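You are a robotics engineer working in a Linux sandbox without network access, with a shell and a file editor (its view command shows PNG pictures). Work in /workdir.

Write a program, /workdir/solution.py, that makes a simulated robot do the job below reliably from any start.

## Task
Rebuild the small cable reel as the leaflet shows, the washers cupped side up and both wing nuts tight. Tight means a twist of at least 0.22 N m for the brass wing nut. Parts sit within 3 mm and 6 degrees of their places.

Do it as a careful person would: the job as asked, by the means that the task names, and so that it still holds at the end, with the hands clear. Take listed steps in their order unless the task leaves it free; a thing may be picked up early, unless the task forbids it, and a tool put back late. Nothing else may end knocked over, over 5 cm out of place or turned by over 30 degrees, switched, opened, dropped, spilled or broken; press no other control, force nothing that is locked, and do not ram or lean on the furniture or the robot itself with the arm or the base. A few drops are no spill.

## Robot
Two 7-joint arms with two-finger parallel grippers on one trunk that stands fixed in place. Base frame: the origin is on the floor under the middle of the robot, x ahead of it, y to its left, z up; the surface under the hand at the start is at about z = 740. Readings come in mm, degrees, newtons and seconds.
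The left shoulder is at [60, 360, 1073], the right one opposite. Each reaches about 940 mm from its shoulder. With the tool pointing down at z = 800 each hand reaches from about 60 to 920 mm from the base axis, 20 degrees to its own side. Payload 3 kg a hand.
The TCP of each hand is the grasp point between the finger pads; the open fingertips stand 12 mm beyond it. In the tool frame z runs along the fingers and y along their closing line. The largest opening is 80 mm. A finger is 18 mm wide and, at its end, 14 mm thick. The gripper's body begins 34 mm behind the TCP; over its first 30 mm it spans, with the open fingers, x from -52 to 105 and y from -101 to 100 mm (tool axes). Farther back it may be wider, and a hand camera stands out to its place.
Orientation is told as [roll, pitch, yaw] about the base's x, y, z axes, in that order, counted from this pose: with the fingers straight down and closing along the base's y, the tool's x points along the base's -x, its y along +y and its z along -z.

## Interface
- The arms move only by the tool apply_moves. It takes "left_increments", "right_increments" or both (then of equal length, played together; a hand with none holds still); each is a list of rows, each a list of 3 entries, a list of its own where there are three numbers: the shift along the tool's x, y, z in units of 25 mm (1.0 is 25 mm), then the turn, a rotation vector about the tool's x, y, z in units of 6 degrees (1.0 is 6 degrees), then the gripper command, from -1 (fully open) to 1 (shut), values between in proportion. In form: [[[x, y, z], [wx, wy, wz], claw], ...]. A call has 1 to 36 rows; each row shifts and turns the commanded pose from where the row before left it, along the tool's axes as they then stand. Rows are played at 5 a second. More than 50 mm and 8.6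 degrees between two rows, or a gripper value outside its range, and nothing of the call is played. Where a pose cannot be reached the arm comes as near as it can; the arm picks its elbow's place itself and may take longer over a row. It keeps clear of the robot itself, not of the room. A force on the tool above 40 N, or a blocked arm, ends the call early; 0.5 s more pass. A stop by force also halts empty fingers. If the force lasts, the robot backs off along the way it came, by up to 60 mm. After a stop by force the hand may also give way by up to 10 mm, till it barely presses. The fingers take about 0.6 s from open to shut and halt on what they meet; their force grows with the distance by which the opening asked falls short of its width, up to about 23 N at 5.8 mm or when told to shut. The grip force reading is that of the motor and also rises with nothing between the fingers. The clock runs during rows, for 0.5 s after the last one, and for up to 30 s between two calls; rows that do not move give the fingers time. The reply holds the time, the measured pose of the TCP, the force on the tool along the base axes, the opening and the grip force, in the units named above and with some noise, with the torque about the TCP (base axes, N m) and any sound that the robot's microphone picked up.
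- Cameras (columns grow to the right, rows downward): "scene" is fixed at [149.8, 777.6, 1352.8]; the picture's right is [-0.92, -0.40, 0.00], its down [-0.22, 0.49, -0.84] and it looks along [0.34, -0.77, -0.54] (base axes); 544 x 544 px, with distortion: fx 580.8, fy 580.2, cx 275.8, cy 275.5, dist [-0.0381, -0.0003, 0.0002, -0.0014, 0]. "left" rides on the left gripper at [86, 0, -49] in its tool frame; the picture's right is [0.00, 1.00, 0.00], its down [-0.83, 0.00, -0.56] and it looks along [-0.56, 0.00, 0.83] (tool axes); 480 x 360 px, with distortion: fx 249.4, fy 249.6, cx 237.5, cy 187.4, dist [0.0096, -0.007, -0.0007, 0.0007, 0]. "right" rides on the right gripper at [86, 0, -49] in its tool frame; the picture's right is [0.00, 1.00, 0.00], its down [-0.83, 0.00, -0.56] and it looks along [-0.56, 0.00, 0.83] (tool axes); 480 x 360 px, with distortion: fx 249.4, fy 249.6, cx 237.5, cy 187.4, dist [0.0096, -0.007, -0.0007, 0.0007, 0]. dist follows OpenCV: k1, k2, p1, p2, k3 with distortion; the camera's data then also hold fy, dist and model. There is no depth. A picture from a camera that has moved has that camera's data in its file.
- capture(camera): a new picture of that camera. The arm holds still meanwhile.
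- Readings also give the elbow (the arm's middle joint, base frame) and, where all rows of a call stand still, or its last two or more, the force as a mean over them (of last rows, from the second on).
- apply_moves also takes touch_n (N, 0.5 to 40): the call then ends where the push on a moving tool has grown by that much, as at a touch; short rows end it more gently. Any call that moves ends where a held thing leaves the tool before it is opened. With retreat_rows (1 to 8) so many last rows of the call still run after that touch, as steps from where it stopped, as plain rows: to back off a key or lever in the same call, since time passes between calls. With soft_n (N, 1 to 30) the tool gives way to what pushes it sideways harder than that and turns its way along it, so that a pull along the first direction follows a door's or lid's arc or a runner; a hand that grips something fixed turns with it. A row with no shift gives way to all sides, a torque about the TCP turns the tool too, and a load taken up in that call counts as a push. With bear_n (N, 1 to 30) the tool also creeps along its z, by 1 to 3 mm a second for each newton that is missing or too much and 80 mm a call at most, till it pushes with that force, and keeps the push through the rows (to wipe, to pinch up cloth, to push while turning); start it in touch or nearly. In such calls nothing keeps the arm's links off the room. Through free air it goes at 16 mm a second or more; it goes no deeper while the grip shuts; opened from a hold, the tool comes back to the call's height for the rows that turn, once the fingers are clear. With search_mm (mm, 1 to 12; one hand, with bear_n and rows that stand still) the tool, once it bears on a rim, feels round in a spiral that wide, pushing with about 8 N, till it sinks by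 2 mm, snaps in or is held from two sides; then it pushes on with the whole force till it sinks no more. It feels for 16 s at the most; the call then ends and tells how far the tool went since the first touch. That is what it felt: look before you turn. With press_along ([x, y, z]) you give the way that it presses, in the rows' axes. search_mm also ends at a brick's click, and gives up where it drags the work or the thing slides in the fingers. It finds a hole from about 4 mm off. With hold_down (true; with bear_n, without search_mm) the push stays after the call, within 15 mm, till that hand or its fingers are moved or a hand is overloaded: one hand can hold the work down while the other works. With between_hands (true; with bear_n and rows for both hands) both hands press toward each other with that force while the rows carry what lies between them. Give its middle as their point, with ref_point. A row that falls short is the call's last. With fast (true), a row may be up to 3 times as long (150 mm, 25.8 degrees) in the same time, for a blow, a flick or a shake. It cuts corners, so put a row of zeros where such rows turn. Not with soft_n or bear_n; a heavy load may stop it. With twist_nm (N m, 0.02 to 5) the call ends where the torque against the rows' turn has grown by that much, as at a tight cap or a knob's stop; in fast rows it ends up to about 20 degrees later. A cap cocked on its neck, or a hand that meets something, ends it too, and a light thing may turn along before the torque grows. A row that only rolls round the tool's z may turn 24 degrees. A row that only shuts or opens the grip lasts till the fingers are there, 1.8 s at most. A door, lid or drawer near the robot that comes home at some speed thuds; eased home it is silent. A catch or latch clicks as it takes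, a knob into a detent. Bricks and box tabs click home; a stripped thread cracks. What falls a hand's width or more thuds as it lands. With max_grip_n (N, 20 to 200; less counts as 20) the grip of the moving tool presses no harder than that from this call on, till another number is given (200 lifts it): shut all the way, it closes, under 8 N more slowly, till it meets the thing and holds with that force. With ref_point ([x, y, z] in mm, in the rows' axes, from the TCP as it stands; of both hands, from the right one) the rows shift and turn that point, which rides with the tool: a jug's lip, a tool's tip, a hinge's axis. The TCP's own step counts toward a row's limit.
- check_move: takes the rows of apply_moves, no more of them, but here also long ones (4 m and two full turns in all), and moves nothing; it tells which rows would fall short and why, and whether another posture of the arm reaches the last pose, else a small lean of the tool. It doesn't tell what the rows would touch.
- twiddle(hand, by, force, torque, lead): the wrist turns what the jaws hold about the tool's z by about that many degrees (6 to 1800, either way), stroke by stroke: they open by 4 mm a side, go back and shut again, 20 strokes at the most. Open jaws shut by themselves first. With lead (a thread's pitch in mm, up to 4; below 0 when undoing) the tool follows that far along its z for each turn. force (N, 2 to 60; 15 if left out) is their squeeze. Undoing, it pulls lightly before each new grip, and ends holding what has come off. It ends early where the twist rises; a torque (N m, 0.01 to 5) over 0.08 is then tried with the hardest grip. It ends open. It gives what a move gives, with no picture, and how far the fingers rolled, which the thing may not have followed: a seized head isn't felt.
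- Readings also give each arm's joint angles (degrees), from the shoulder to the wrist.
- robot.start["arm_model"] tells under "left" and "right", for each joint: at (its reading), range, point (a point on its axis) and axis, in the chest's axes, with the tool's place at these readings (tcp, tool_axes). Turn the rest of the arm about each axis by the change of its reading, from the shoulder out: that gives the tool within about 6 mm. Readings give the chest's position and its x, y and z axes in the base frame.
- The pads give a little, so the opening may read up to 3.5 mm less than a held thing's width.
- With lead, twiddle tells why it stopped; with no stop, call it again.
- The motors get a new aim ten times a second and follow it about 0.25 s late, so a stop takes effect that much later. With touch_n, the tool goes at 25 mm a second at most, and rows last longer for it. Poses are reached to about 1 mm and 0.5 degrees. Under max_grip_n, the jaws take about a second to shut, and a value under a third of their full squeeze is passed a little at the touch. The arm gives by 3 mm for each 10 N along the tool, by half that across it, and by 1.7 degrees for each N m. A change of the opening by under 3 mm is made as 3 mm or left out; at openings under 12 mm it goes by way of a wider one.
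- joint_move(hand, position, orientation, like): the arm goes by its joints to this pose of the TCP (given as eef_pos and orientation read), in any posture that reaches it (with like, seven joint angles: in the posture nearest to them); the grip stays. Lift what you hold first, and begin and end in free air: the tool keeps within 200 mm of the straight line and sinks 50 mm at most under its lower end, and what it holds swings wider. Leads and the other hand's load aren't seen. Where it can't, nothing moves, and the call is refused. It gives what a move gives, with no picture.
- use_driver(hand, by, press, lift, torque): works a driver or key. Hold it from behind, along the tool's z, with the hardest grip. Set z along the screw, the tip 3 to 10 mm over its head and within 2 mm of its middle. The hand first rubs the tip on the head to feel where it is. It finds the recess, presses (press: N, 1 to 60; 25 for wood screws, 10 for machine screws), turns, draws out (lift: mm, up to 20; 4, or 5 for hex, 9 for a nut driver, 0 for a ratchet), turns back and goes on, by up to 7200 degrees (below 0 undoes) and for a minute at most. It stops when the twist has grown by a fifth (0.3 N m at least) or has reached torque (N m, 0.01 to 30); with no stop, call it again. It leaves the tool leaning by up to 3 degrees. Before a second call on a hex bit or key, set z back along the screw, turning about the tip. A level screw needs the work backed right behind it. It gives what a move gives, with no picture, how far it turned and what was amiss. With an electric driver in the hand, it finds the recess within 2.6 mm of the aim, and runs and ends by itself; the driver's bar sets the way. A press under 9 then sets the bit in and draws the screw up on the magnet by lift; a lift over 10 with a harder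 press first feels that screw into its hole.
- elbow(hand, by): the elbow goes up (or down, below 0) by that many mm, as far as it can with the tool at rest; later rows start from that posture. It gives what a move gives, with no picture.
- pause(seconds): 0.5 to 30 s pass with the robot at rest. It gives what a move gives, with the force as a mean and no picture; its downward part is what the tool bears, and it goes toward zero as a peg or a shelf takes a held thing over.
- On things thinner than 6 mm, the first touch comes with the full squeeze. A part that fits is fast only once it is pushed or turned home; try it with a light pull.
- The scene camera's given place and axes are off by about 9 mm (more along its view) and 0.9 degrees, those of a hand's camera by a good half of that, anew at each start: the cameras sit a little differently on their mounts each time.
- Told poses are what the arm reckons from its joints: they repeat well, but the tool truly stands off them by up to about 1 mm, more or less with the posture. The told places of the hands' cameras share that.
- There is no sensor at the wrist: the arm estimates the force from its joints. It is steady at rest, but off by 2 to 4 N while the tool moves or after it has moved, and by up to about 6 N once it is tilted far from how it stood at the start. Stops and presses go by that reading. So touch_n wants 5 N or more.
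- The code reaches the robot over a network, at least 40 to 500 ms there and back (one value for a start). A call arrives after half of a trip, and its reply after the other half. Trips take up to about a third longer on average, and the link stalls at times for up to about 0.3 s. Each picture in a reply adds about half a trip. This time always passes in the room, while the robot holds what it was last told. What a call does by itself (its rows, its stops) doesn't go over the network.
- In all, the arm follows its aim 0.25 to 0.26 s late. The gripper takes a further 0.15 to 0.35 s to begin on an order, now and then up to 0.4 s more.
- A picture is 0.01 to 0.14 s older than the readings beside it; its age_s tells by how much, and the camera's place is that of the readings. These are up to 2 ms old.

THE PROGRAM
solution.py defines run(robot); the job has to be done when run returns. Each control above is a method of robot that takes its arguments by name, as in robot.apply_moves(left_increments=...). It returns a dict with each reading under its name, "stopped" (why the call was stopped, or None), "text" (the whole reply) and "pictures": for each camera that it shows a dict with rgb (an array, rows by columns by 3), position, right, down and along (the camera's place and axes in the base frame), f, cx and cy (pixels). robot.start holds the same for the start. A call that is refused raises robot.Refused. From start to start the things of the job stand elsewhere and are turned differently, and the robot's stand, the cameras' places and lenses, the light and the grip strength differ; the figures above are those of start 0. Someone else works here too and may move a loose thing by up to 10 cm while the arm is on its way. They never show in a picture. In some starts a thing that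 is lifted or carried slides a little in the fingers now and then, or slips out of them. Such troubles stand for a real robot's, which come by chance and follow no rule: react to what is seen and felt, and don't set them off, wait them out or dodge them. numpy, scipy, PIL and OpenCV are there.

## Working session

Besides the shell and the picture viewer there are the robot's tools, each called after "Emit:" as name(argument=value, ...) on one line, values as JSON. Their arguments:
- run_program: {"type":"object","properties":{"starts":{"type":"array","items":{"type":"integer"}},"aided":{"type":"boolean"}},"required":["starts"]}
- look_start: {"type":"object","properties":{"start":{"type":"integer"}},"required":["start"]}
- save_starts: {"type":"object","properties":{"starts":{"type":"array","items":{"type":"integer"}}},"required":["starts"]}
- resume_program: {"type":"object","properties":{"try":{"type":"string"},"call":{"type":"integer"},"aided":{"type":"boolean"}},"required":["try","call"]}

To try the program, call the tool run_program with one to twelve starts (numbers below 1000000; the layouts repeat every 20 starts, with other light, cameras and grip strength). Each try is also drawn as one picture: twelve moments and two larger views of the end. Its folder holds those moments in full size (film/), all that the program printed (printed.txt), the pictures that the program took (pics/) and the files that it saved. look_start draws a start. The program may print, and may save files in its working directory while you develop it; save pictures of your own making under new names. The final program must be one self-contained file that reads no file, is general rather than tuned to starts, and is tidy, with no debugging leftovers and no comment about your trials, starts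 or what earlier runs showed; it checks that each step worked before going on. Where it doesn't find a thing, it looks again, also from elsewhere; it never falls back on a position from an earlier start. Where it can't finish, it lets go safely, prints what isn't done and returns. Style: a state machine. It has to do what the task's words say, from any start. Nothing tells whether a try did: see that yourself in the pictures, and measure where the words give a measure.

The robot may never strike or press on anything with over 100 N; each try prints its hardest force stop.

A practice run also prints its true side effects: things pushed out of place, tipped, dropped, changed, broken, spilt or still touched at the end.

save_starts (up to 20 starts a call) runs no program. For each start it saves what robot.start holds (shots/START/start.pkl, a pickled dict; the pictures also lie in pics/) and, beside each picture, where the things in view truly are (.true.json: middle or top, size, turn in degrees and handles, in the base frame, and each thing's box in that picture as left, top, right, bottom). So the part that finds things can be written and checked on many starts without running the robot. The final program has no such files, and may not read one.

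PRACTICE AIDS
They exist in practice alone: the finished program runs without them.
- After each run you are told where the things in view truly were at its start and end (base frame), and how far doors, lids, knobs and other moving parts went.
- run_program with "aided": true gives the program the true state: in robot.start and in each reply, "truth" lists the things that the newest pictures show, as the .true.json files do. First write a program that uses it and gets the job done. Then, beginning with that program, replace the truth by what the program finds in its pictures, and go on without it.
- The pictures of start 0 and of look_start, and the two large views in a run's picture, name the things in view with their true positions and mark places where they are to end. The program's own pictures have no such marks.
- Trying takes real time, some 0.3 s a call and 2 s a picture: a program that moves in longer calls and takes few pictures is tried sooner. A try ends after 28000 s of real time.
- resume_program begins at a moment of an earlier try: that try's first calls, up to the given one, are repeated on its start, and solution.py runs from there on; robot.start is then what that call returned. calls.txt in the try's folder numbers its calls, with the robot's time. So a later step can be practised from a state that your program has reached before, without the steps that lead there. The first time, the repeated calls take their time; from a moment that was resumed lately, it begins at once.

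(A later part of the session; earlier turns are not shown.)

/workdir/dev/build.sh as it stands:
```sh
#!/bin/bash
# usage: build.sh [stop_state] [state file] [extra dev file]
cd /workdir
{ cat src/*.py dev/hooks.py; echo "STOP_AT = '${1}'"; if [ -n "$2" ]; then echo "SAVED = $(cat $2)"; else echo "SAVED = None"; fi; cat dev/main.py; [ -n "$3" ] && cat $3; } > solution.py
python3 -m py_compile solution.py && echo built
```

```bash
cd /workdir && cat dev/hooks.py dev/main.py; cat src/h_nuts.py src/i_run.py
```

```text
import pickle as _pk
_log = open('log.txt', 'w')
def dbg(*a):
    print(*[round(float(x), 2) if isinstance(x, float) else x for x in a], file=_log, flush=True)
np.set_printoptions(precision=2, suppress=True, linewidth=200)
_call = Link.call
_n = [0]
def _logged(self, name, **a):
    r = _call(self, name, **a)
    _n[0] += 1
    if name == 'capture':
        pic = dict(r['pictures'][a['camera']])
        rd = {k: v for k, v in self.reading.items() if k not in ('pictures', 'arm_model', 'text')}
        h = getattr(_job[0], a['camera'], None) if _job else None
        _pk.dump({'pic': pic, 'reading': rd, 'side': a['camera'], 'fix': h and h.camera_fix, 'cast': h and h.colour_cast, 'mount': h and (h.mount.pos, h.mount.axes)}, open(f'v{_n[0]:03d}.pkl', 'wb'))
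        dbg(f'   #{_n[0]} capture {a["camera"]}')
        _watch(r)
    elif name != 'check_move':
        for s in ('left', 'right'):
            if f'{s}_increments' in a or a.get('hand') == s or name == 'pause':
                g = lambda k: self.reading[f'{s}_{k}']
                opt = {k: (np.round(v, 1).tolist() if isinstance(v, list) else v) for k, v in a.items() if 'increments' not in k}
                dbg(f'   #{_n[0]} t{self.reading["clock"]} {name[:5]} {s[0]} n{len(a.get(s + "_increments", []))} p{g("eef_pos")} o{g("orientation")} F{g("ft_force")} T{g("torque")} g{g("finger_gap")}/{g("grasp_force")} j{[round(x) for x in g("joint angles")]} e{[round(x) for x in g("elbow")]}'.replace(', ', ','), opt or '')
        for l in r['text'].split('\n'):
            if not l.startswith(('left_', 'right_', 'clock', 'chest', 'left joints allow', 'right joints allow', 'truth', 'head pan', 'stops so far')): dbg('      >>', l[:400])
    return r
Link.call = _logged
_job = []
_known = []
def _watch(r):
    for t in r.get('truth') or []:
        c = np.array(t['centre']); same = [k for k in _known if k[0] == t['name'] and norm(k[1] - c) < 6]
        if same: same[0][1] = c
        else:
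            _known.append([t['name'], c])
            if _n[0] > 0 and (c[2] < 815 or 'leaf' in t['name']): dbg('   NEW', _n[0], t['name'], c, t['yaw'], t['tilt'])
def truth(link, name):
    return [t for t in link.reading['truth'] if name in t['name']]
def _flat(x):
    if isinstance(x, Pose): return ('POSE', x.pos.tolist(), x.axes.tolist())
    if isinstance(x, np.ndarray): return ('ARR', x.tolist())
    if isinstance(x, (list, tuple)): return [_flat(y) for y in x]
    if isinstance(x, dict): return {k: _flat(y) for k, y in x.items()}
    if isinstance(x, (np.floating, np.integer, np.bool_)): return x.item()
    return x
def _unflat(x):
    if isinstance(x, tuple) and x[0] == 'POSE': return Pose(x[1], x[2])
    if isinstance(x, tuple) and x[0] == 'ARR': return np.array(x[1])
    if isinstance(x, list): return [_unflat(y) for y in x]
    if isinstance(x, dict): return {k: _unflat(y) for k, y in x.items()}
    return x
def _note(job, state):
    dbg('STATE', state, 'after call', _n[0])
    d = {k: v for k, v in job.__dict__.items() if k not in ('link', 'left', 'right', 'pair')}
    hs = {s: {k: v for k, v in getattr(job, s).__dict__.items() if k != 'link'} for s in ('left', 'right')}
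    open(f'state{_n[0]:03d}.txt', 'w').write(repr(_flat({'state': state, 'job': d, 'hands': hs, 'n': _n[0]})))
def _make(robot, saved):
    if not saved:
        _watch(robot.start); job = Job(robot); _job.append(job); return job, None
    saved = _unflat(saved)
    robot.start['pictures'] = {s: dict(position=[0, 0, 0], right=[1, 0, 0], down=[0, 1, 0], along=[0, 0, 1]) for s in ('left', 'right')}
    job = Job(robot); job.__dict__.update(saved['job'])
    for s in ('left', 'right'): getattr(job, s).__dict__.update(saved['hands'][s])
    _n[0] = saved['n']; _job.append(job)
    return job, saved['state']

def run(robot):
    import traceback
    job, state = _make(robot, SAVED)
    state, troubles = START_AT or state or "find_top", 0
    best, steps, failures = 0, 0, Counter()
    while state and state != STOP_AT and steps < MOST_STEPS_WITHOUT_PROGRESS and troubles <= MAX_TROUBLES:
        _note(job, state)
        job.left.swerve = job.right.swerve = SWERVES[failures[state] % len(SWERVES)]
        try:
            following = getattr(job, state)(); failures[state] = 0; state = following
        except SETBACKS as t:
            if not isinstance(t, Trouble): dbg(traceback.format_exc()); print('BUG', repr(t))
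            dbg('TROUBLE', state, t); print('TROUBLE', state, _n[0], str(t)[:80])
            troubles += 1; failures[state] += 1
            state = next(check for check, states in AFTER_TROUBLE.items() if state in states)
        best, steps = max(best, job.progress), 0 if job.progress > best else steps + 1
    _note(job, state); print('END', state)
    if state and state != STOP_AT: job.left.look(); job.right.look(); job.give_up()
    if state is None: job.right.look_at(job.reel.pos, 200, 0, 40); job.rest(job.right)
START_AT = None
MAX_TROUBLES = 6

    # ------------------------------------------------------------ wing nuts

    def round_nuts(self, numbers):
        """Solids that take in the nuts on these bolts, however they are turned."""
        return [np.vstack([disc(self.bolt_tip(k) + rise * UP, radius) for rise, radius in ((-15, 11.0), (-4, 21.0), (12, 21.0))]) for k in numbers]

    def spot_nut(self, view, within=math.inf):
        """Notes where the view shows a loose wing nut no farther than that from the reel's middle, and what lies beside it."""
        relief = self.relief()
        places = [relief.hit(view, pixel, 8.0) for pixel, _ in brass_patches(view, 40, known=self.round_nuts(self.nuts_on))]
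        places = [p for p in places if norm((p - self.base.pos)[:2]) < within and p[0] < self.base.pos[0] + 260.0]
        dbg("  nuts", places)
        if places:
            places.sort(key=lambda p: norm(p - self.stand_top))
            self.place, self.beside = places[0], [disc(p + 14 * UP, NUT_SPAN / 2) for p in places[1:]]
        return bool(places)

    def find_nut(self):
        if not any(map(self.spot_nut, self.searching())):
            raise Trouble("no wing nut is to be seen")
        return "take_nut"

    def close_views(self, place):
        """Two views of a wing nut from different sides, from where little of it is hidden."""
        hand, relief, tools = self.right, self.relief(), {}
        for yaw in range(-135, 136, 30):
            tools[yaw] = hand.viewpoint(place, 150, hand.easy_yaw(place) + yaw, 30)
            while relief.room(tools[yaw], hand.gap) < 10.0:
                tools[yaw] = tools[yaw].shifted(-10.0 * tools[yaw].axes @ CAMERA_AXIS)
        costs = {yaw: relief.hidden(tool, disc(place, 15.0)) + 0.02 * abs(yaw) + 0.1 * max(0.0, hand.stretch(tool) - EASY_STRETCH) for yaw, tool in tools.items()}
        pairs = [(a, b) for a, b in itertools.combinations(tools, 2) if 60 <= b - a <= 120]
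        for yaw in min(pairs, key=lambda pair: costs[pair[0]] + costs[pair[1]] + 0.1 * abs(pair[1] - pair[0] - 90) + 0.01 * abs(sum(pair))):
            self.go_over(hand, tools[yaw])
            yield hand.look()

    def silhouettes(self, views, place, level):
        """What the views show of the brass at this place, without the tips of the bolts and the nuts that sit elsewhere."""
        tips = [np.vstack([disc(self.bolt_tip(k) - depth * UP, 4.5) for depth in (0, 4)]) for k in (0, 1)]
        others = self.round_nuts(k for k in self.nuts_on if norm(self.bolt_tip(k) - place) > 10.0)
        return [Silhouette(view, place, 30.0, level, others).without(tips + others) for view in views]

    def sits_on_bolt(self, nut, number):
        offset = nut.pos - self.bolt_tip(number)
        return nut.tilt < 20.0 and norm(offset[:2]) < 5.0 and offset[2] < -4.5

    def nut_grips(self, nut):
        """Ways to take the nut from above: cost, tool pose, width, opening, how far the fingers reach past it, and the next state."""
        hand, relief = self.right, self.relief(*self.beside)
        tips = ((-NUT_SPAN / 2, 0, WING_TIP_HEIGHT), (NUT_SPAN / 2, 0, WING_TIP_HEIGHT))
        leans = (0, -8, -14, -20, -26) if nut.tilt > 12 else (0,)
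        ways = [(tips, 9.0, offset, roll, lean, 2 * abs(offset) + 10 * (1 - roll)) for offset in (0, -4, 4) for roll in (1.0, 0.5, 0.0) for lean in leans]
        if 70 < nut.tilt < 105:
            ways += [(((0, 0, 0), (0, 0, 16.5)), spare, 0, 0.0, 0, 36 - spare) for spare in (16.0, 11.0)]
        if nut.tilt > 150:
            ways += [(((0, -NUT_BARREL / 2, 0), (0, NUT_BARREL / 2, 0)), 12.0, 0, 0.0, 0, 20)]
        elif nut.tilt > 30:
            ways += [(((side * 20.3, 0, 14.2), (side * 12.0, 0, 20.4)), 9.0, 0, 0.0, 0, 45) for side in (-1, 1)]
        for (ends, spare, offset, roll, lean, bother), flip in itertools.product(ways, (90, -90)):
            a, b = nut.out(ends)
            axes = tool_axes((0, 0, heading(b - a) + flip))
            along = (b - a) @ axes
            axes = axes @ turn(roll=np.clip(roll * math.degrees(math.atan(along[2] / along[1])), -35, 35)) @ turn(pitch=lean)
            width, askew = np.abs((b - a) @ axes)[1:]
            deepest = Pose((a + b) / 2, axes) @ Pose((offset, 0, askew / 2 + 10.0 - FINGERTIP))
            depth = next((d for d in np.arange(10.0, 1.9, -0.5) if relief.room(deepest.backed(10.0 - d), width, width + spare) >= 0), None)
            if depth is None:
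                continue
            errand, pitch = "lay_nut", upright_pitch(nut.axes[:, 2] @ axes)
            if ends is tips and -20 < pitch < STEEPEST_PITCH + 26:
                errand = "set_nut" if nut.tilt < 12 else "stand_nut"
                bother += 0.8 * max(0.0, pitch - STEEPEST_PITCH - 10)
            elif nut.tilt > 150:
                errand = "stand_nut"
            tool = deepest.backed(10.0 - depth)
            cost = bother + 70 * (errand == "lay_nut") + 0.2 * abs(lean) + 2 * askew - 6 * min(depth, 6.0) + hand.strain(tool)
            yield cost, tool, width, width + spare, depth, errand

    def take_nut(self):
        hand = self.right
        nuts = find_nuts(self.silhouettes(list(self.close_views(self.place)), self.place, BRASS))
        self.nuts_on = [k for k in (0, 1) if k in self.nuts_on or any(self.sits_on_bolt(nut, k) for nut in nuts)]
        nuts = [nut for nut in nuts if not any(self.sits_on_bolt(nut, k) for k in (0, 1))]
        if not nuts:
            return self.next_small_part()
        nut = max(nuts, key=lambda nut: nut.out(NUT_MIDDLE)[2] - 0.1 * norm(nut.pos - self.place))
        self.beside = self.beside + nut_parts(*(other for other in nuts if other is not nut))
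        grips = list(self.nut_grips(nut))
        if not grips and self.is_under_rim(nut.out(NUT_MIDDLE), NUT_ROOM):
            return self.slide_reel(self.way_from(nut.out(NUT_MIDDLE), NUT_ROOM))
        if not grips:
            return self.shove(nut.out(np.vstack(NUT_PARTS)))
        _, tool, width, opening, depth, errand = min(grips, key=lambda grip: grip[0])
        dbg("  nut grip", _, tool.pos, 180 - tool.tilt, width, depth, errand)
        hand.set_gap(opening)
        self.go_over(hand, tool.backed(32))
        seen = self.sight_nut_again(nut)
        tool = tool.shifted(at_height(seen.out(NUT_MIDDLE) - nut.out(NUT_MIDDLE), 0))
        hand.steer(tool.backed(depth + 16))
        hand.sink(tool.backed(-1.0 if depth < 5 else 0.7), 2.0, 5.0)
        dbg("  down", hand.true_pos - tool.pos)
        if hand.true_pos[2] > tool.pos[2] + max(2.5, depth - 1.5):
            raise Trouble("the fingers met something over the wing nut")
        self.grip(hand, seen, width, errand)
        dbg("  gap", hand.gap)
        hand.go(hand.aim.backed(10), hand.aim.backed(10).raised(15), step=10)
        return errand

    def sight_nut_again(self, nut):
        """The nut's pose as seen from just above it, if it shows clearly from there."""
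        with suppress(Trouble):
            seen, misfit = fit_nut([Silhouette(self.right.look(), nut.out(NUT_MIDDLE), 10.0)], nut, (1, 1, 1, 2, 2, 2))
            dbg("  nut seen", seen.pos - nut.pos, misfit)
            nut = seen if misfit < 0.2 else nut
        return nut

    def sight_held_nut(self, view):
        """Corrects the nut's place in the hand, if enough of it shows. Upright, it can only have slid down or toward a finger."""
        guess = view.tool @ self.held
        if view.hand.gap < 3.0:
            raise Trouble("the wing nut has left the fingers")
        if self.width > NUT_SPAN - 5.0:
            nut, misfit = fit_nut([Silhouette(view, guess.out(NUT_MIDDLE), 20.0)], guess, (2, 2, 2, 8, 8, 8) if guess.tilt > 12 else (1, 0.02, 3, 1, 1, 1))
            held = view.tool.inverse() @ nut
            dbg("  held nut", held.pos, held.axes[:, 2], held.axes[:, 0], misfit)
            if misfit < 0.35:
                self.held = held

    def lay_nut(self):
        """Lays the nut on the stand with its lower wing over the edge, where the fingers get at the tips of both wings.

        It may tumble off there, so the side toward the reel is avoided.
        """
        hand, relief = self.right, self.relief()
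        self.sight_held_nut(hand.look())
        bore = TOOL_DOWN @ self.held.axes[:, 2]
        axes = spin(np.cross(bore, UP) / norm(np.cross(bore, UP)) * np.clip(-math.degrees(math.asin(bore[2])), -30, 30)) @ TOOL_DOWN
        plans = []
        for yaw in range(0, 360, 10):
            tool = Pose((0, 0, 0), turn(yaw=yaw) @ axes)
            nut = tool @ self.held
            wing = -np.sign(nut.axes[2, 0]) * nut.axes[:, 0]
            tool = tool.shifted(self.stand_top + (STAND_RADIUS - 12.5) * toward(heading(wing)) + 8 * UP - nut.out((0, 0, 14)))
            down = -np.sign(nut.axes[2, 1]) * nut.axes[:, 1]
            regrip = np.c_[nut.axes[:, 2], np.cross(down, nut.axes[:, 2]), down] @ turn(pitch=-20)
            regrip = Pose((tool @ self.held).out((0, 0, WING_TIP_HEIGHT)), regrip)
            reelward = max(0.0, toward(heading(wing)) @ toward(heading(self.base.pos - self.stand_top)))
            plans.append((2 * hand.strain(regrip) + max(0.0, -5.0 - relief.room(regrip, 50.0)) + 15.0 * reelward, tool))
        return self.put_nut_on_stand(plans)

    def put_nut_on_stand(self, plans):
        self.place = self.lower_onto_stand(plans, NUT_PARTS[0], np.vstack(NUT_PARTS)).out(NUT_MIDDLE)
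        return "take_nut"

    def stand_nut(self):
        """Tips the nut toward upright and sets it on the stand; one that was upside down then falls on its side."""
        self.sight_held_nut(self.right.look())
        return self.put_nut_on_stand(self.tipping_plans(min(STEEPEST_PITCH, upright_pitch(self.held.axes[:, 2])), 20.0))

    def set_nut(self):
        hand, number = self.right, min({0, 1} - set(self.nuts_on))
        yaw = hand.easy_yaw(self.base.pos) + 15
        self.held = Pose(self.held.pos, [[0, 1, 0], [1, 0, 0], [0, 0, -1]])
        self.sight_held_nut(hand.look())
        self.go_over(hand, self.over_bolt(number, 28, yaw))
        view = hand.look()
        self.sight_held_nut(view)
        self.sight_reel(view, [block(view.tool @ self.held, (-20, -9, -1), (20, 9, 22))])
        hand.steer(self.over_bolt(number, 12, yaw))
        self.slip_over(hand, lambda rise: self.over_bolt(number, rise, yaw), 3.0, -5.0, -9.0, 5.0)
        dbg("  nut off", (hand.tool @ self.held).pos - self.bolt_tip(number))
        self.release(hand, 14.0)
        self.nuts_on.append(number)
        return "run_down"

    def sight_nut_on_bolt(self, number):
        """Where the nut is on its bolt, and which way its wings point; None if it does not plainly sit there."""
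        self.right.set_gap(NUT_SPAN + 14)
        views = list(self.close_views(self.bolt_tip(number)))
        self.sight_reel(views[1])
        tip = self.bolt_tip(number)
        silhouettes = self.silhouettes(views, tip, PALE_BRASS)
        guess = min((Pose(tip - 13 * UP, yaw=yaw) for yaw in range(0, 180, 15)), key=partial(nut_misfit, silhouettes))
        nut, misfit = fit_nut(silhouettes, guess, (1, 1, 5, 1, 1, 20))
        dbg("  nut on bolt", nut.pos - tip, nut.tilt, nut.yaw, wrap(nut.yaw - self.base.yaw, 180), misfit)
        return Pose(at_height((tip + nut.pos) / 2, nut.pos[2]), yaw=nut.yaw) if misfit < 0.3 and self.sits_on_bolt(nut, number) else None

    def clamp_nut(self, hand, foot, yaw):
        """Takes the nut by its barrel, so that the fingers' edges drive the wings."""
        tool = Pose(foot + (FINGERTIP + 6.5) * UP, tool_axes((0, 0, yaw)))
        hand.go(tool)
        hand.steer(tool)
        hand.open_to(0)
        if abs(hand.gap - NUT_BARREL) > 3:
            raise Trouble("the fingers are not on the nut's barrel")

    def reel_swing(self, hand):
        """Keeps track of the reel while the hand is at a nut; gives how far it has turned along since the last look."""
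        seen, share = fit(Flange(), [hand.look()], self.reel, (4, 4, 0.5, 0, 0, 6), (14, 8, 4, 2, 1.5), [block(self.reel, (-55, -21, 0), (55, 21, 24))])
        dbg("  swing", seen.pos - self.reel.pos, wrap(seen.yaw - self.reel.yaw), share)
        if share < 0.4:
            raise Trouble("the reel has slipped")
        swing, self.base = wrap(self.base.yaw - seen.yaw), seen.at(self.base.pos[2])
        return swing

    def spin_nut(self, hand, end, step):
        """Turns the nut on to the end, that far between two looks, and keeps the reel from straying; False if it takes the reel along."""
        while hand.angles[2] > end + 1:
            swing, stray = min(step, hand.angles[2] - end), (self.base.pos - self.home)[:2]
            back = -np.clip(norm(stray) - MOST_SLIDE, 0.0, 1.5 * swing / 180) * toward(heading(stray))
            hand.go(hand.aim.turned(swing / 2).shifted(back / 2), hand.aim.turned(swing).shifted(back - THREAD_LEAD * swing / 360 * UP))
            self.idle_twists.append(hand.read("torque")[2])
            if self.reel_swing(hand) > 6.0:
                return False
        return True

    def twist_home(self, hand, end):
        """Turns the nut on in short steps and presses the reel on the table meanwhile; True if it gets tight.

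        The press is straight down, and lighter than what makes the fingers slide down the barrel.
        A nut that drags the pressed reel round with it is tight, whatever the arm feels.
        """
        press = hand.read("ft_force") + np.clip(0.5 * hand.read("grasp_force"), 11.0, 18.0) * UP
        lowest = hand.true_pos[2] - 1.6

        def twist_after(swing):
            hand.go(hand.aim.shifted((hand.read("ft_force") - press) / ARM_STIFFNESS).turned(swing))
            dbg("  twist", swing, hand.read("torque")[2] - np.median(self.idle_twists), hand.read("ft_force") - press, hand.true_pos[2] - lowest)
            return hand.read("torque")[2] - np.median(self.idle_twists)

        twists, swings, tight = [twist_after(0), twist_after(0)], [0.0], False
        self.reel_swing(hand)
        while not tight and hand.angles[2] > end + 1 and hand.true_pos[2] > lowest:
            twists.append(twist_after(4 if twists[-1] > SNUG_TWIST else 8))
            swings.append(self.reel_swing(hand) if twists[-1] > SNUG_TWIST else 0.0)
            tight = np.median(twists[-3:]) >= FIRM_TWIST or (sum(swings[-2:]) > 3.0 and np.mean(twists[-2:]) > TIGHT_TWIST)
        for _ in range(3):
            if twists[-1] > SNUG_TWIST:
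                twists.append(twist_after(-1.5))
        hand.go(hand.aim.at(hand.true_pos[2]))
        return tight

    def screw(self, number, nut, runs_freely):
        """Turns the nut, half a turn at a time, till it is tight."""
        hand = self.right
        easy, yaw, seat = hand.easy_yaw(nut.pos), nut.yaw + 5, self.base.pos[2] + NUT_SEAT
        offset, slack = at_height(nut.pos - self.bolt_tip(number), 0), nut.pos[2] - seat
        for stroke in range(24):
            start = easy + 65 + wrap(yaw - easy - 65, 180)
            end = max(start - 180, easy - 145)
            foot = at_height(self.bolt_tip(number) + offset, seat + max(slack, 0.0))
            if stroke == 0:
                self.go_over(hand, Pose(foot + 50 * UP, tool_axes((0, 0, start))))
            self.clamp_nut(hand, foot, start)
            if runs_freely and slack > 1.7:
                runs_freely, tight = self.spin_nut(hand, end, 180 if slack > 3.0 else 30), False
            else:
                tight = self.twist_home(hand, end)
            dbg("  stroke", stroke, slack, hand.true_pos, hand.read("ft_force"), hand.read("torque")[2], hand.gap, hand.read("grasp_force"))
            hand.open_to(NUT_SPAN + 14)
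            if tight:
                hand.go(hand.aim.raised(45))
                return
            yaw = hand.angles[2]
            slack -= THREAD_LEAD * (start - yaw) / 360
        raise Trouble("the nut does not come down")

    def sight_seated_nut(self, number):
        """The pose of a nut that counts as tight; if it is not down on its washer, it no longer does."""
        nut = self.sight_nut_on_bolt(number)
        if nut is None or nut.pos[2] > self.base.pos[2] + NUT_SEAT + 1.8:
            self.nuts_tight = [k for k in self.nuts_tight if k != number]
            raise Trouble("a wing nut is not down on its washer")
        return nut

    def run_down(self):
        number = min(set(self.nuts_on) - set(self.nuts_tight))
        nut = self.sight_nut_on_bolt(number)
        if nut is None:
            self.nuts_on.remove(number)
            self.place, self.beside = self.bolt_tip(number), []
            return "take_nut"
        self.screw(number, nut, True)
        self.locate_reel(self.right)
        self.sight_seated_nut(number)
        self.nuts_tight.append(number)
        return self.next_small_part()

    def tighten(self):
        """Tries both nuts again, with the fingers clear of the washers and the reel drawn together."""
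        for number in self.nuts_tight:
            self.screw(number, self.sight_seated_nut(number), False)
        return "finish"

    def finish(self):
        self.locate_reel(self.right)
        stray = at_height(self.base.pos - self.home, 0)
        if norm(stray) > MOST_SLIDE + 8.0:
            return self.slide_reel((MOST_SLIDE - 5.0 - norm(stray)) * toward(heading(stray)), "finish")
        for number in (0, 1):
            self.sight_seated_nut(number)
        self.rest(self.right)
        print("The reel is rebuilt and both wing nuts are tight.")
        return None

    # ------------------------------------------------------------ giving up

    @property
    def progress(self):
        return sum(map(bool, (self.top, self.base, self.top_on))) + sum(map(len, (self.filled, self.washers_on, self.nuts_on, self.nuts_tight)))

    def set_down(self):
        """Lowers whatever a hand still holds onto its board, and lets go there."""
        if self.held:
            hand, spot = (self.right, self.stand_top) if self.top_on else (self.left, self.rack.pos)
            tool = Pose(spot + FINGERTIP * UP, tool_axes((0, 0, hand.easy_yaw(spot))))
            hand.travel(hand.drawn_in(tool.at(TURNING_HEIGHT)), TURNING_HEIGHT)
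            hand.feel(tool)
            self.release(hand, 20.0)
        return "check_staves"

    def give_up(self):
        for step in (self.put_top_back, self.set_down, *(partial(move, hand) for move in (self.back_off, self.rest) for hand in (self.left, self.right))):
            with suppress(*SETBACKS):
                step()
        undone = [(6 - len(self.filled), "stave(s) to set"), (1 - self.top_on, "top flange to put on"), (2 - len(self.washers_on), "washer(s) to lay"),
                  (2 - len(self.nuts_tight), "wing nut(s) to tighten"), (1, "last check to pass")]
        print("Not done:", ", ".join(f"{count} {what}" for count, what in undone if count))


SETBACKS = (Trouble, ValueError, ArithmeticError, cv2.error)
AFTER_TROUBLE = {
    "find_top": ("find_top",),
    "find_base": ("find_base",),
    "check_staves": ("check_staves", "find_rack", "take_stave", "set_stave", "find_stave", "fetch_stave", "rack_stave", "drag_stave", "set_down"),
    "check_top": ("check_top", "take_top", "set_top"),
    "check_small_parts": ("check_small_parts", "put_down", "find_washer", "take_washer", "set_washer", "tip_washer", "flip_washer",
                          "find_nut", "take_nut", "lay_nut", "stand_nut", "set_nut", "run_down", "tighten", "finish"),
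}
MOST_STEPS_WITHOUT_PROGRESS = 45
# A state that fails time after time takes its looks from other sides.
SWERVES = (0.0, 0.0, -25.0, 25.0, -50.0, 50.0)


def run(robot):
    job, state = Job(robot), "find_top"
    best, steps, failures = 0, 0, Counter()
    while state and steps < MOST_STEPS_WITHOUT_PROGRESS:
        job.left.swerve = job.right.swerve = SWERVES[failures[state] % len(SWERVES)]
        try:
            following = getattr(job, state)()
            failures[state] = 0
        except SETBACKS as trouble:
            print(f"{state}: {trouble}")
            following = next(check for check, states in AFTER_TROUBLE.items() if state in states)
            failures[state] += 1
        state, best, steps = following, max(best, job.progress), 0 if job.progress > best else steps + 1
    if state:
        job.give_up()
```

```bash
cd /workdir && cat src/a_motion.py
```

```text
"""Rebuilds the small cable reel: six staves, top flange, two washers, two wing nuts."""
import itertools
import math
from collections import Counter
from contextlib import suppress
from copy import copy
from functools import partial

import cv2
import numpy as np
from scipy.ndimage import map_coordinates
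from scipy.spatial.transform import Rotation

UP = np.array([0.0, 0.0, 1.0])
TOOL_DOWN = np.diag([-1.0, 1.0, -1.0])
CAMERA_PLACE = np.array([86.0, 0.0, -49.0])
CAMERA_AXIS = np.array([-0.562, 0.0, 0.827])
CAMERA_SLANT = 34.2
SHOULDER = {"left": np.array([60.0, 360.0, 1073.0]), "right": np.array([60.0, -360.0, 1073.0])}
FINGERTIP, FINGER_WIDTH = 12.0, 18.0
WRIST_BEHIND, WRIST_ASIDE, WRIST_RADIUS = 207.0, 88.0, 80.0
UPPER_ARM, FOREARM, ELBOW_OFFSET = 326.0, 393.0, 82.0
LEAST_STRETCH, EASY_STRETCH = 235.0, 690.0
MOST_WINDING = {"left": 85.0, "right": 55.0}


class Trouble(Exception):
    """A step did not work out."""


def vec(*values):
    return np.array(values, float)


def norm(v):
    return float(np.linalg.norm(v))


def wrap(angle, period=360.0):
    return (angle + period / 2) % period - period / 2


def heading(v):
    return math.degrees(math.atan2(v[1], v[0]))


def toward(angle):
    return vec(math.cos(math.radians(angle)), math.sin(math.radians(angle)), 0.0)


def turn(roll=0.0, pitch=0.0, yaw=0.0):
    return Rotation.from_euler("xyz", [roll, pitch, yaw], degrees=True).as_matrix()


def spin(rotvec):
    return Rotation.from_rotvec(rotvec, degrees=True).as_matrix()


def rotvec_of(matrix):
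    return Rotation.from_matrix(matrix).as_rotvec(degrees=True)


def tool_axes(angles):
    return turn(*angles) @ TOOL_DOWN


def angles_of(axes, near_yaw):
    angles = Rotation.from_matrix(axes @ TOOL_DOWN).as_euler("xyz", degrees=True)
    angles[2] = near_yaw + wrap(angles[2] - near_yaw)
    return angles


def at_height(p, z):
    return vec(p[0], p[1], z)


def off_segment(p, a, b):
    """How far p is from the line between a and b."""
    part = np.clip((p - a) @ (b - a) / ((b - a) @ (b - a)), 0.0, 1.0)
    return norm(p - a - part * (b - a))


class Link:
    """The robot and its newest readings."""

    def __init__(self, robot):
        self.robot = robot
        self.reading = dict(robot.start)
        self.stopped = None

    def call(self, name, **arguments):
        try:
            reply = getattr(self.robot, name)(**arguments)
        except self.robot.Refused as refusal:
            reply = {"stopped": f"refused: {refusal}", "text": ""}
        self.reading.update(reply)
        self.stopped = reply["stopped"]
        return reply

    def move(self, rows, **options):
        """Plays the rows of one hand or both; True if all of them ran and the last was reached."""
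        for first in range(0, max(map(len, rows.values())), 36):
            reply = self.call("apply_moves", **{f"{hand.side}_increments": own[first:first + 36] for hand, own in rows.items()}, **options)
            if self.stopped:
                break
        if not self.stopped and "out of reach" in reply["text"] and any(hand.is_short for hand in rows):
            self.stopped = "out of reach"
            for hand in rows:
                hand.is_stuck = hand.is_short
        for hand in rows if self.stopped else ():
            hand.sync()
        return not self.stopped


class Hand:
    """One arm. Keeps the commanded pose; its yaw counts on past a full turn, as the wrist does."""

    def __init__(self, link, side):
        self.link, self.side, self.handedness = link, side, 1.0 if side == "left" else -1.0
        self.camera_fix, self.colour_cast = np.zeros(6), np.zeros(3, np.float32)
        self.claw, self.is_stuck, self.swerve = -1.0, False, 0.0
        self.sync()
        self.mount = self.tool.inverse() @ camera_pose(link.reading["pictures"][side])

    def read(self, name):
        return np.array(self.link.reading[f"{self.side}_{name}"], float)

    @property
    def gap(self):
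        return float(self.read("finger_gap"))

    @property
    def true_pos(self):
        return self.read("eef_pos")

    @property
    def true_axes(self):
        return tool_axes(self.read("orientation"))

    @property
    def tool(self):
        return Pose(self.true_pos, self.true_axes)

    @property
    def aim(self):
        return Pose(self.pos, self.axes)

    @property
    def axes(self):
        return tool_axes(self.angles)

    def bearing(self, p):
        return heading(np.asarray(p) - SHOULDER[self.side])

    def wrist_yaw(self):
        return self.bearing(self.true_pos) + self.handedness * self.read("joint angles")[6]

    def easy_yaw(self, p):
        """The yaw at which the wrist is in the middle of its range, with the tool at p."""
        return self.bearing(p) - 45.0 * self.handedness

    def steep_yaw(self, p):
        """A yaw at which the camera can look straight down on p: for a far place it has to be on the far side of the hand."""
        if norm((p - SHOULDER[self.side])[:2]) < 500.0:
            return self.bearing(p)
        return self.bearing(p) - 160.0 * self.handedness

    def wrist(self, pose):
        """Where the wrist is, seen from the shoulder, with the tool in this pose."""
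        along = pose.axes[:, 2]
        arm = pose.pos - WRIST_BEHIND * along - SHOULDER[self.side]
        aside = arm - (arm @ along) * along
        return arm - WRIST_ASIDE * aside / max(norm(aside), 1e-6)

    def stretch(self, pose):
        return norm(self.wrist(pose))

    def elbow_ahead(self, pose):
        """How far the raised elbow is ahead of the shoulder with the tool in this pose."""
        span = self.stretch(pose)
        opening = math.acos(np.clip((UPPER_ARM ** 2 + span ** 2 - FOREARM ** 2) / (2 * UPPER_ARM * span), -1.0, 1.0))
        return UPPER_ARM * math.cos(math.asin(self.wrist(pose)[2] / span) + opening)

    def swings_wide(self, pose):
        """Whether the right elbow, wound as the arm now is, would stand out toward the wall with the tool in this pose."""
        bearing, ahead = heading(self.wrist(pose)), self.elbow_ahead(pose)
        wound = np.clip(self.read("joint angles")[0] - (heading(self.wrist(self.aim)) + bearing) / 2, 0.0, 75.0)
        aside = min(0.0, ahead - ELBOW_OFFSET) * math.tan(math.radians(wound))
        return self.side == "right" and aside < -20.0 and (ahead * toward(bearing) + aside * toward(bearing + 90))[1] < -70.0

    def angles_for(self, pose):
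        return angles_of(pose.axes, self.easy_yaw(pose.pos))

    def strain(self, *poses):
        """How awkward the worst of these tool poses is; above 100 it is hardly in reach."""
        costs = []
        for pose in poses:
            twist = abs(self.angles_for(pose)[2] - self.easy_yaw(pose.pos))
            outward = math.degrees(math.asin(pose.axes[:, 2] @ toward(self.bearing(pose.pos))))
            wrist_bend = max(0.0, 0.14 * (norm((pose.pos - SHOULDER[self.side])[:2]) - 330.0))
            stretch = max(0.0, self.stretch(pose) - 665.0)
            costs.append(2.0 * stretch + 15.0 * max(0.0, stretch - 40.0) + 0.02 * twist + 10.0 * max(0.0, twist - 143.0) + max(0.0, outward - wrist_bend))
        return max(costs)

    @property
    def is_short(self):
        return norm(self.true_pos - self.pos) > 3.0 or norm(rotvec_of(self.true_axes.T @ self.axes)) > 2.0

    def sync(self):
        self.pos, self.angles = self.true_pos, angles_of(self.true_axes, self.wrist_yaw())

    def row_to(self, pos, angles):
        """The row that leads to this pose, which becomes the commanded one."""
        axes = self.axes
        row = [list(axes.T @ (pos - self.pos) / 25.0), list(rotvec_of(axes.T @ tool_axes(angles)) / 6.0), self.claw]
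        self.pos, self.angles = np.array(pos, float), np.array(angles, float)
        return row

    def rows_to(self, pos=None, angles=None, step=40.0, count=None):
        p0, a0 = self.pos, self.angles
        shift = np.zeros(3) if pos is None else np.asarray(pos, float) - p0
        swing = np.zeros(3) if angles is None else np.asarray(angles, float) - a0
        if count is None:
            count = max(1, math.ceil(norm(shift) / step), math.ceil((abs(swing[0]) + norm(swing[1:])) / 8.3))
        return [self.row_to(p0 + shift * k / count, a0 + swing * k / count) for k in range(1, count + 1)]

    def still(self, count=1):
        return [[[0.0, 0.0, 0.0], [0.0, 0.0, 0.0], self.claw] for _ in range(count)]

    def play(self, rows, **options):
        return self.link.move({self: rows}, **options)

    def rows_through(self, poses, step=40.0):
        return [row for pose in poses for row in self.rows_to(pose.pos, self.angles_for(pose), step)]

    def go(self, *poses, step=40.0):
        """Goes through free air by way of these poses."""
        if not self.play(self.rows_through(poses, step) + self.still(2)):
            raise Trouble(f"the {self.side} hand did not get through: {self.link.stopped}")

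    def reaches(self, *poses):
        """Whether the arm would get through these poses; nothing moves."""
        before = self.pos, self.angles
        rows = [row for pose in poses for row in self.rows_to(pose.pos, self.angles_for(pose), count=36 // len(poses))]
        self.pos, self.angles = before
        reply = self.link.call("check_move", **{f"{self.side}_increments": rows})
        dbg("  check", reply["text"][:200])
        return not any("fall short" in key for key in reply)

    def led(self, pose):
        """The pose to ask for so as to get to this one, if the arm goes on lagging as it does now."""
        return Pose(pose.pos + self.pos - self.true_pos, self.axes @ self.true_axes.T @ pose.axes)

    def steer(self, pose, step=10.0):
        self.go(self.led(pose), step=step)

    def feel(self, pose, step=4.0, force=8.0):
        """Goes slowly to the pose; False if it meets something on the way. The felt force may jump, so a stop far short of it has to come twice."""
        for _ in range(2):
            gap = self.gap
            arrived = self.play(self.rows_through([self.led(pose)], step), touch_n=force)
            if arrived or norm(self.true_pos - pose.pos) < 5.0 or abs(self.gap - gap) > 3.0:
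                break
        return arrived

    def sink(self, pose, step, force):
        """Feels its way down to the pose; if it touches something, it lifts just clear, so that the fingers shut freely."""
        lag = self.pos - self.true_pos
        if not self.feel(pose, step, force) or self.true_pos[2] > pose.pos[2] + 0.6:
            self.go(Pose(self.true_pos + lag + 0.5 * UP, self.axes))

    def column(self, foot, head):
        """Easy poses on the way up from the foot to the head."""
        count = math.ceil((head.pos[2] - foot.pos[2] - 5.0) / 40.0)
        return [self.pushed_out(foot.shifted((head.pos - foot.pos) * k / count)) for k in range(1, count + 1)]

    def rise(self, height, step=40.0):
        self.go(*self.column(self.aim, self.drawn_in(self.aim.at(height))), step=step)

    def travel(self, pose, height):
        """Goes up to the height, across, and down to the pose."""
        if self.swings_wide(pose) or (self.is_wound and not self.is_close(pose.pos)):
            self.unwind(pose)
            height = max(height, self.pos[2])
        way_up, way_down = self.column(self.aim, self.aim.at(height)), [*reversed(self.column(pose, self.drawn_in(pose.at(height)))), pose]
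        self.go(*way_up, *self.detour([self.aim, *way_up][-1], way_down[0]), *way_down)
        self.raise_elbow()

    def detour(self, start, end):
        """Poses to go by where the straight way between these two would stretch the arm too far."""
        first, last = self.angles_for(start), self.angles_for(end)
        poses = [Pose(start.pos + part * (end.pos - start.pos), tool_axes(first + part * (last - first))) for part in np.linspace(0.1, 0.9, 9)]
        most = max(EASY_STRETCH, self.stretch(start), self.stretch(end)) + 10.0
        return [self.drawn_in(pose) for pose in poses] if max(map(self.stretch, poses)) > most else []

    def is_close(self, p):
        """Whether the arm has to fold up tight for this place."""
        return norm((p - SHOULDER[self.side])[:2]) < 370.0

    def raise_elbow(self):
        """An elbow that has swung far to one side may meet the robot's trunk or a wall."""
        elbow = self.read("elbow") - SHOULDER[self.side]
        inward = -self.handedness * np.cross(toward(self.bearing(self.tool.backed(WRIST_BEHIND).pos)), elbow)[2]
        if inward < -50.0 or (inward > 110.0 and not self.is_close(self.pos)):
            self.link.call("elbow", hand=self.side, by=200)

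    @property
    def is_wound(self):
        """Folding up winds the joints against each other, after which the elbow swings wide and the reach is poor."""
        upper_arm, forearm = np.abs(self.read("joint angles")[[2, 4]])
        return upper_arm > MOST_WINDING[self.side] or forearm > 115.0

    def loosen(self):
        if self.is_wound:
            self.unwind(self.aim)

    def unwind(self, goal):
        """Turns the joints back to an easy posture, high above the table and toward the goal."""
        self.rise(CLEAR_HEIGHT + 30.0)
        bearing, yaw = self.bearing(goal.pos), self.angles_for(goal)[2]
        station = at_height(SHOULDER[self.side] + 550.0 * toward(bearing), CLEAR_HEIGHT + 90.0)
        like = [bearing, 7.0, 0.0, 122.0, 0.0, 51.0, self.handedness * (yaw - bearing)]
        self.link.call("joint_move", hand=self.side, position=list(station), orientation=[0.0, 0.0, wrap(yaw)], like=like)
        self.sync()

    def pushed_out(self, pose):
        """The pose, shifted away from the shoulder if the right arm would have to fold up tight; low down it is shifted less."""
        for _ in range(int(pose.pos[2] - TABLE - 90.0) // 4 if self.side == "right" else 0):
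            if self.stretch(pose) > LEAST_STRETCH and self.elbow_ahead(pose) > -30.0 and not self.swings_wide(pose):
                break
            pose = pose.shifted(5.0 * toward(self.bearing(pose.pos)))
        return pose

    def drawn_in(self, pose):
        """The pose, shifted toward the shoulder if it is too far away."""
        while self.stretch(pose) > EASY_STRETCH:
            pose = pose.shifted(-5.0 * toward(self.bearing(pose.pos)))
        return pose

    def set_gap(self, gap):
        self.claw = float(np.clip(1.0 - gap / 40.0, -1.0, 1.0))

    def open_to(self, gap):
        self.set_gap(gap)
        self.play(self.still())

    def look(self):
        picture = self.link.call("capture", camera=self.side)["pictures"][self.side]
        return View(picture, self)

    def viewpoint(self, target, distance, yaw, slant):
        """The pose from which the camera sees the target from that far, slanting that much from straight down.

        If that is too far from the shoulder or too near, the view leans toward it or away. The hand's swerve is added to the yaw.
        """
        poses = []
        for lean in sorted(range(-16, 31, 2), key=abs):
            axes = spin(lean * np.cross(toward(self.bearing(target)), UP)) @ tool_axes((0.0, CAMERA_SLANT - slant, yaw + self.swerve))
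            poses.append(Pose(target - axes @ (distance * CAMERA_AXIS + CAMERA_PLACE), axes))
        return self.drawn_in(min(poses, key=lambda pose: max(0.0, LEAST_STRETCH - self.stretch(pose), self.stretch(pose) - EASY_STRETCH)))

    def look_at(self, target, distance, yaw, slant, height=None):
        pose = self.viewpoint(target, distance, yaw, slant)
        self.travel(pose, pose.pos[2] if height is None else height)
        return self.look()


class Pair:
    """Both open hands at opposite sides of a flange's rim; they move as if the flange were between them."""

    def __init__(self, hands, grips, flange, spread, half_turn):
        self.hands, self.grips, self.half_turn = hands, grips, half_turn
        self.link = hands[0].link
        self.aim, self.spread = flange, spread

    def tools(self, flange, spread):
        apart = spread * toward(heading(self.grips[0].pos - self.grips[1].pos))
        return [flange @ self.grips[0].shifted(apart), flange @ self.grips[1].shifted(-apart)]

    def middle(self, places):
        """Where the flange is with the tools at these places."""
        tools = [tool.pos for tool in self.tools(self.aim, self.spread)]
        swing = wrap(heading(places[0] - places[1]) - heading(tools[0] - tools[1]))
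        return self.aim.shifted(np.mean(places, 0) - np.mean(tools, 0)).turned(swing)

    @property
    def flange(self):
        return self.middle([hand.true_pos for hand in self.hands])

    @property
    def squeeze(self):
        """By how much each hand is kept from coming nearer to the other."""
        left, right = self.hands
        return (norm(left.true_pos - right.true_pos) - norm(left.pos - right.pos)) / 2

    def led(self, flange):
        """The pose to ask for so as to get the flange there, if the arms go on lagging as they do now."""
        return flange.shifted(self.aim.pos - self.flange.pos).turned(wrap(self.aim.yaw - self.flange.yaw))

    def carry(self, *flanges, spread=None, step=15.0, **options):
        """True if the hands got there."""
        rows = {hand: [] for hand in self.hands}
        for flange in flanges:
            shift, swing = flange.pos - self.aim.pos, wrap(flange.yaw - self.aim.yaw)
            widen = 0.0 if spread is None else spread - self.spread
            count = max(1, math.ceil(max(norm(shift), abs(widen), 3.0 * abs(swing)) / step))
            for part in np.arange(1, count + 1) / count:
                between = Pose(self.aim.pos + part * shift, yaw=self.aim.yaw + part * swing)
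                for hand, tool in zip(self.hands, self.tools(between, self.spread + part * widen)):
                    rows[hand].append(hand.row_to(tool.pos, angles_of(tool.axes, hand.angles[2])))
            self.aim, self.spread = flange, self.spread + widen
        if not self.link.move({hand: own + hand.still(2) for hand, own in rows.items()}, **options):
            self.aim = self.flange
        return not self.link.stopped

    def go(self, *flanges, **options):
        if not self.carry(*flanges, **options):
            raise Trouble(f"the hands did not get through: {self.link.stopped}")
```

```bash
cd /workdir && dev/build.sh
```

```text
built
```

Emit:
run_program(starts=[411], aided=true)

```text
start 411: the program ran to its end; ended at 1286 s after 839 calls; force stops 2, the hardest at 40 N; side effects: none; picture: runs/073_start411/film.png
truly, at the start (base frame, mm): bolted reel flange middle [506.0, 104.0, 803.0], turned 116.0 degrees; reel stave middle [426.0, 449.0, 801.0], turned -2.0 degrees; reel stave middle [424.0, 381.0, 801.0], turned -2.0 degrees; reel stave middle [421.0, 313.0, 801.0], turned -2.0 degrees; reel stave middle [546.0, 444.0, 801.0], turned -2.0 degrees; reel stave middle [543.0, 376.0, 801.0], turned -2.0 degrees; reel stave middle [541.0, 308.0, 801.0], turned -2.0 degrees; loose reel flange middle [547.0, -195.0, 790.0], turned -91.0 degrees; cupped washer middle [392.0, -110.0, 761.0], turned -91.0 degrees; cupped washer middle [391.0, -162.0, 761.0], turned -91.0 degrees; brass wing nut middle [468.0, -285.0, 757.0], turned 73.0 degrees; brass wing nut middle [397.0, -250.0, 757.0], turned -20.0 degrees; stave board middle [483.0, 379.0, 750.0], turned -92.0 degrees; flange board middle [502.0, -194.0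, 762.0], turned -91.0 degrees
truly, at the end (base frame, mm): bolted reel flange middle [504.0, 67.0, 803.0], turned 96.0 degrees; reel stave middle [457.0, 32.0, 797.0], turned 36.0 degrees; reel stave middle [497.0, 124.0, 797.0], turned -84.0 degrees; reel stave middle [557.0, 44.0, 797.0], turned 156.0 degrees; reel stave middle [450.0, 90.0, 797.0], turned -24.0 degrees; reel stave middle [550.0, 101.0, 797.0], turned -144.0 degrees; reel stave middle [510.0, 9.0, 797.0], turned -84.0 degrees; loose reel flange middle [503.0, 67.0, 843.0], turned -84.0 degrees; cupped washer middle [500.0, 101.0, 851.0], turned -133.0 degrees; cupped washer middle [507.0, 34.0, 851.0], turned -125.0 degrees; brass wing nut middle [507.0, 33.0, 861.0], turned -23.0 degrees; brass wing nut middle [500.0, 101.0, 861.0], turned -86.0 degrees; flange board middle [502.0, -195.0, 762.0], turned -91.0 degrees; stave board middle [483.0, 379.0, 750.0], turned -92.0 degrees
The reel is rebuilt and both wing nuts are tight.
END None
```

```bash
cd /workdir && cp final_v4.py solution.py && cmp solution.py final_v4.py && echo restored; ls -d runs/073*; grep -n -i "above 40\|force on\|stopped" runs/073_start411/log.txt | grep -v -i "touch" | cut -c1-260 | head -20
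```

```text
restored
runs/073_start411
159:      >> stopped in row 16 (left hand): the force on the tool changed by as much as was asked; the commanded pose now lies on the row's line, as far along as the tool got
377:      >> stopped in row 14 (right hand): the force on the tool changed by as much as was asked; the commanded pose now lies on the row's line, as far along as the tool got
408:      >> stopped in row 9 (right hand): the force on the tool changed by as much as was asked; the commanded pose now lies on the row's line, as far along as the tool got
813:      >> stopped in row 10 (right hand): the force on the tool passed its limit at 40 N (the readings are from after the stop); the commanded pose is now the measured one
829:      >> stopped in row 14 (right hand): the force on the tool passed its limit at 40 N (the readings are from after the stop); the commanded pose is now the measured one
889:      >> stopped in row 8 (right hand): the force on the tool changed by as much as was asked; the commanded pose now lies on the row's line, as far along as the tool got
```

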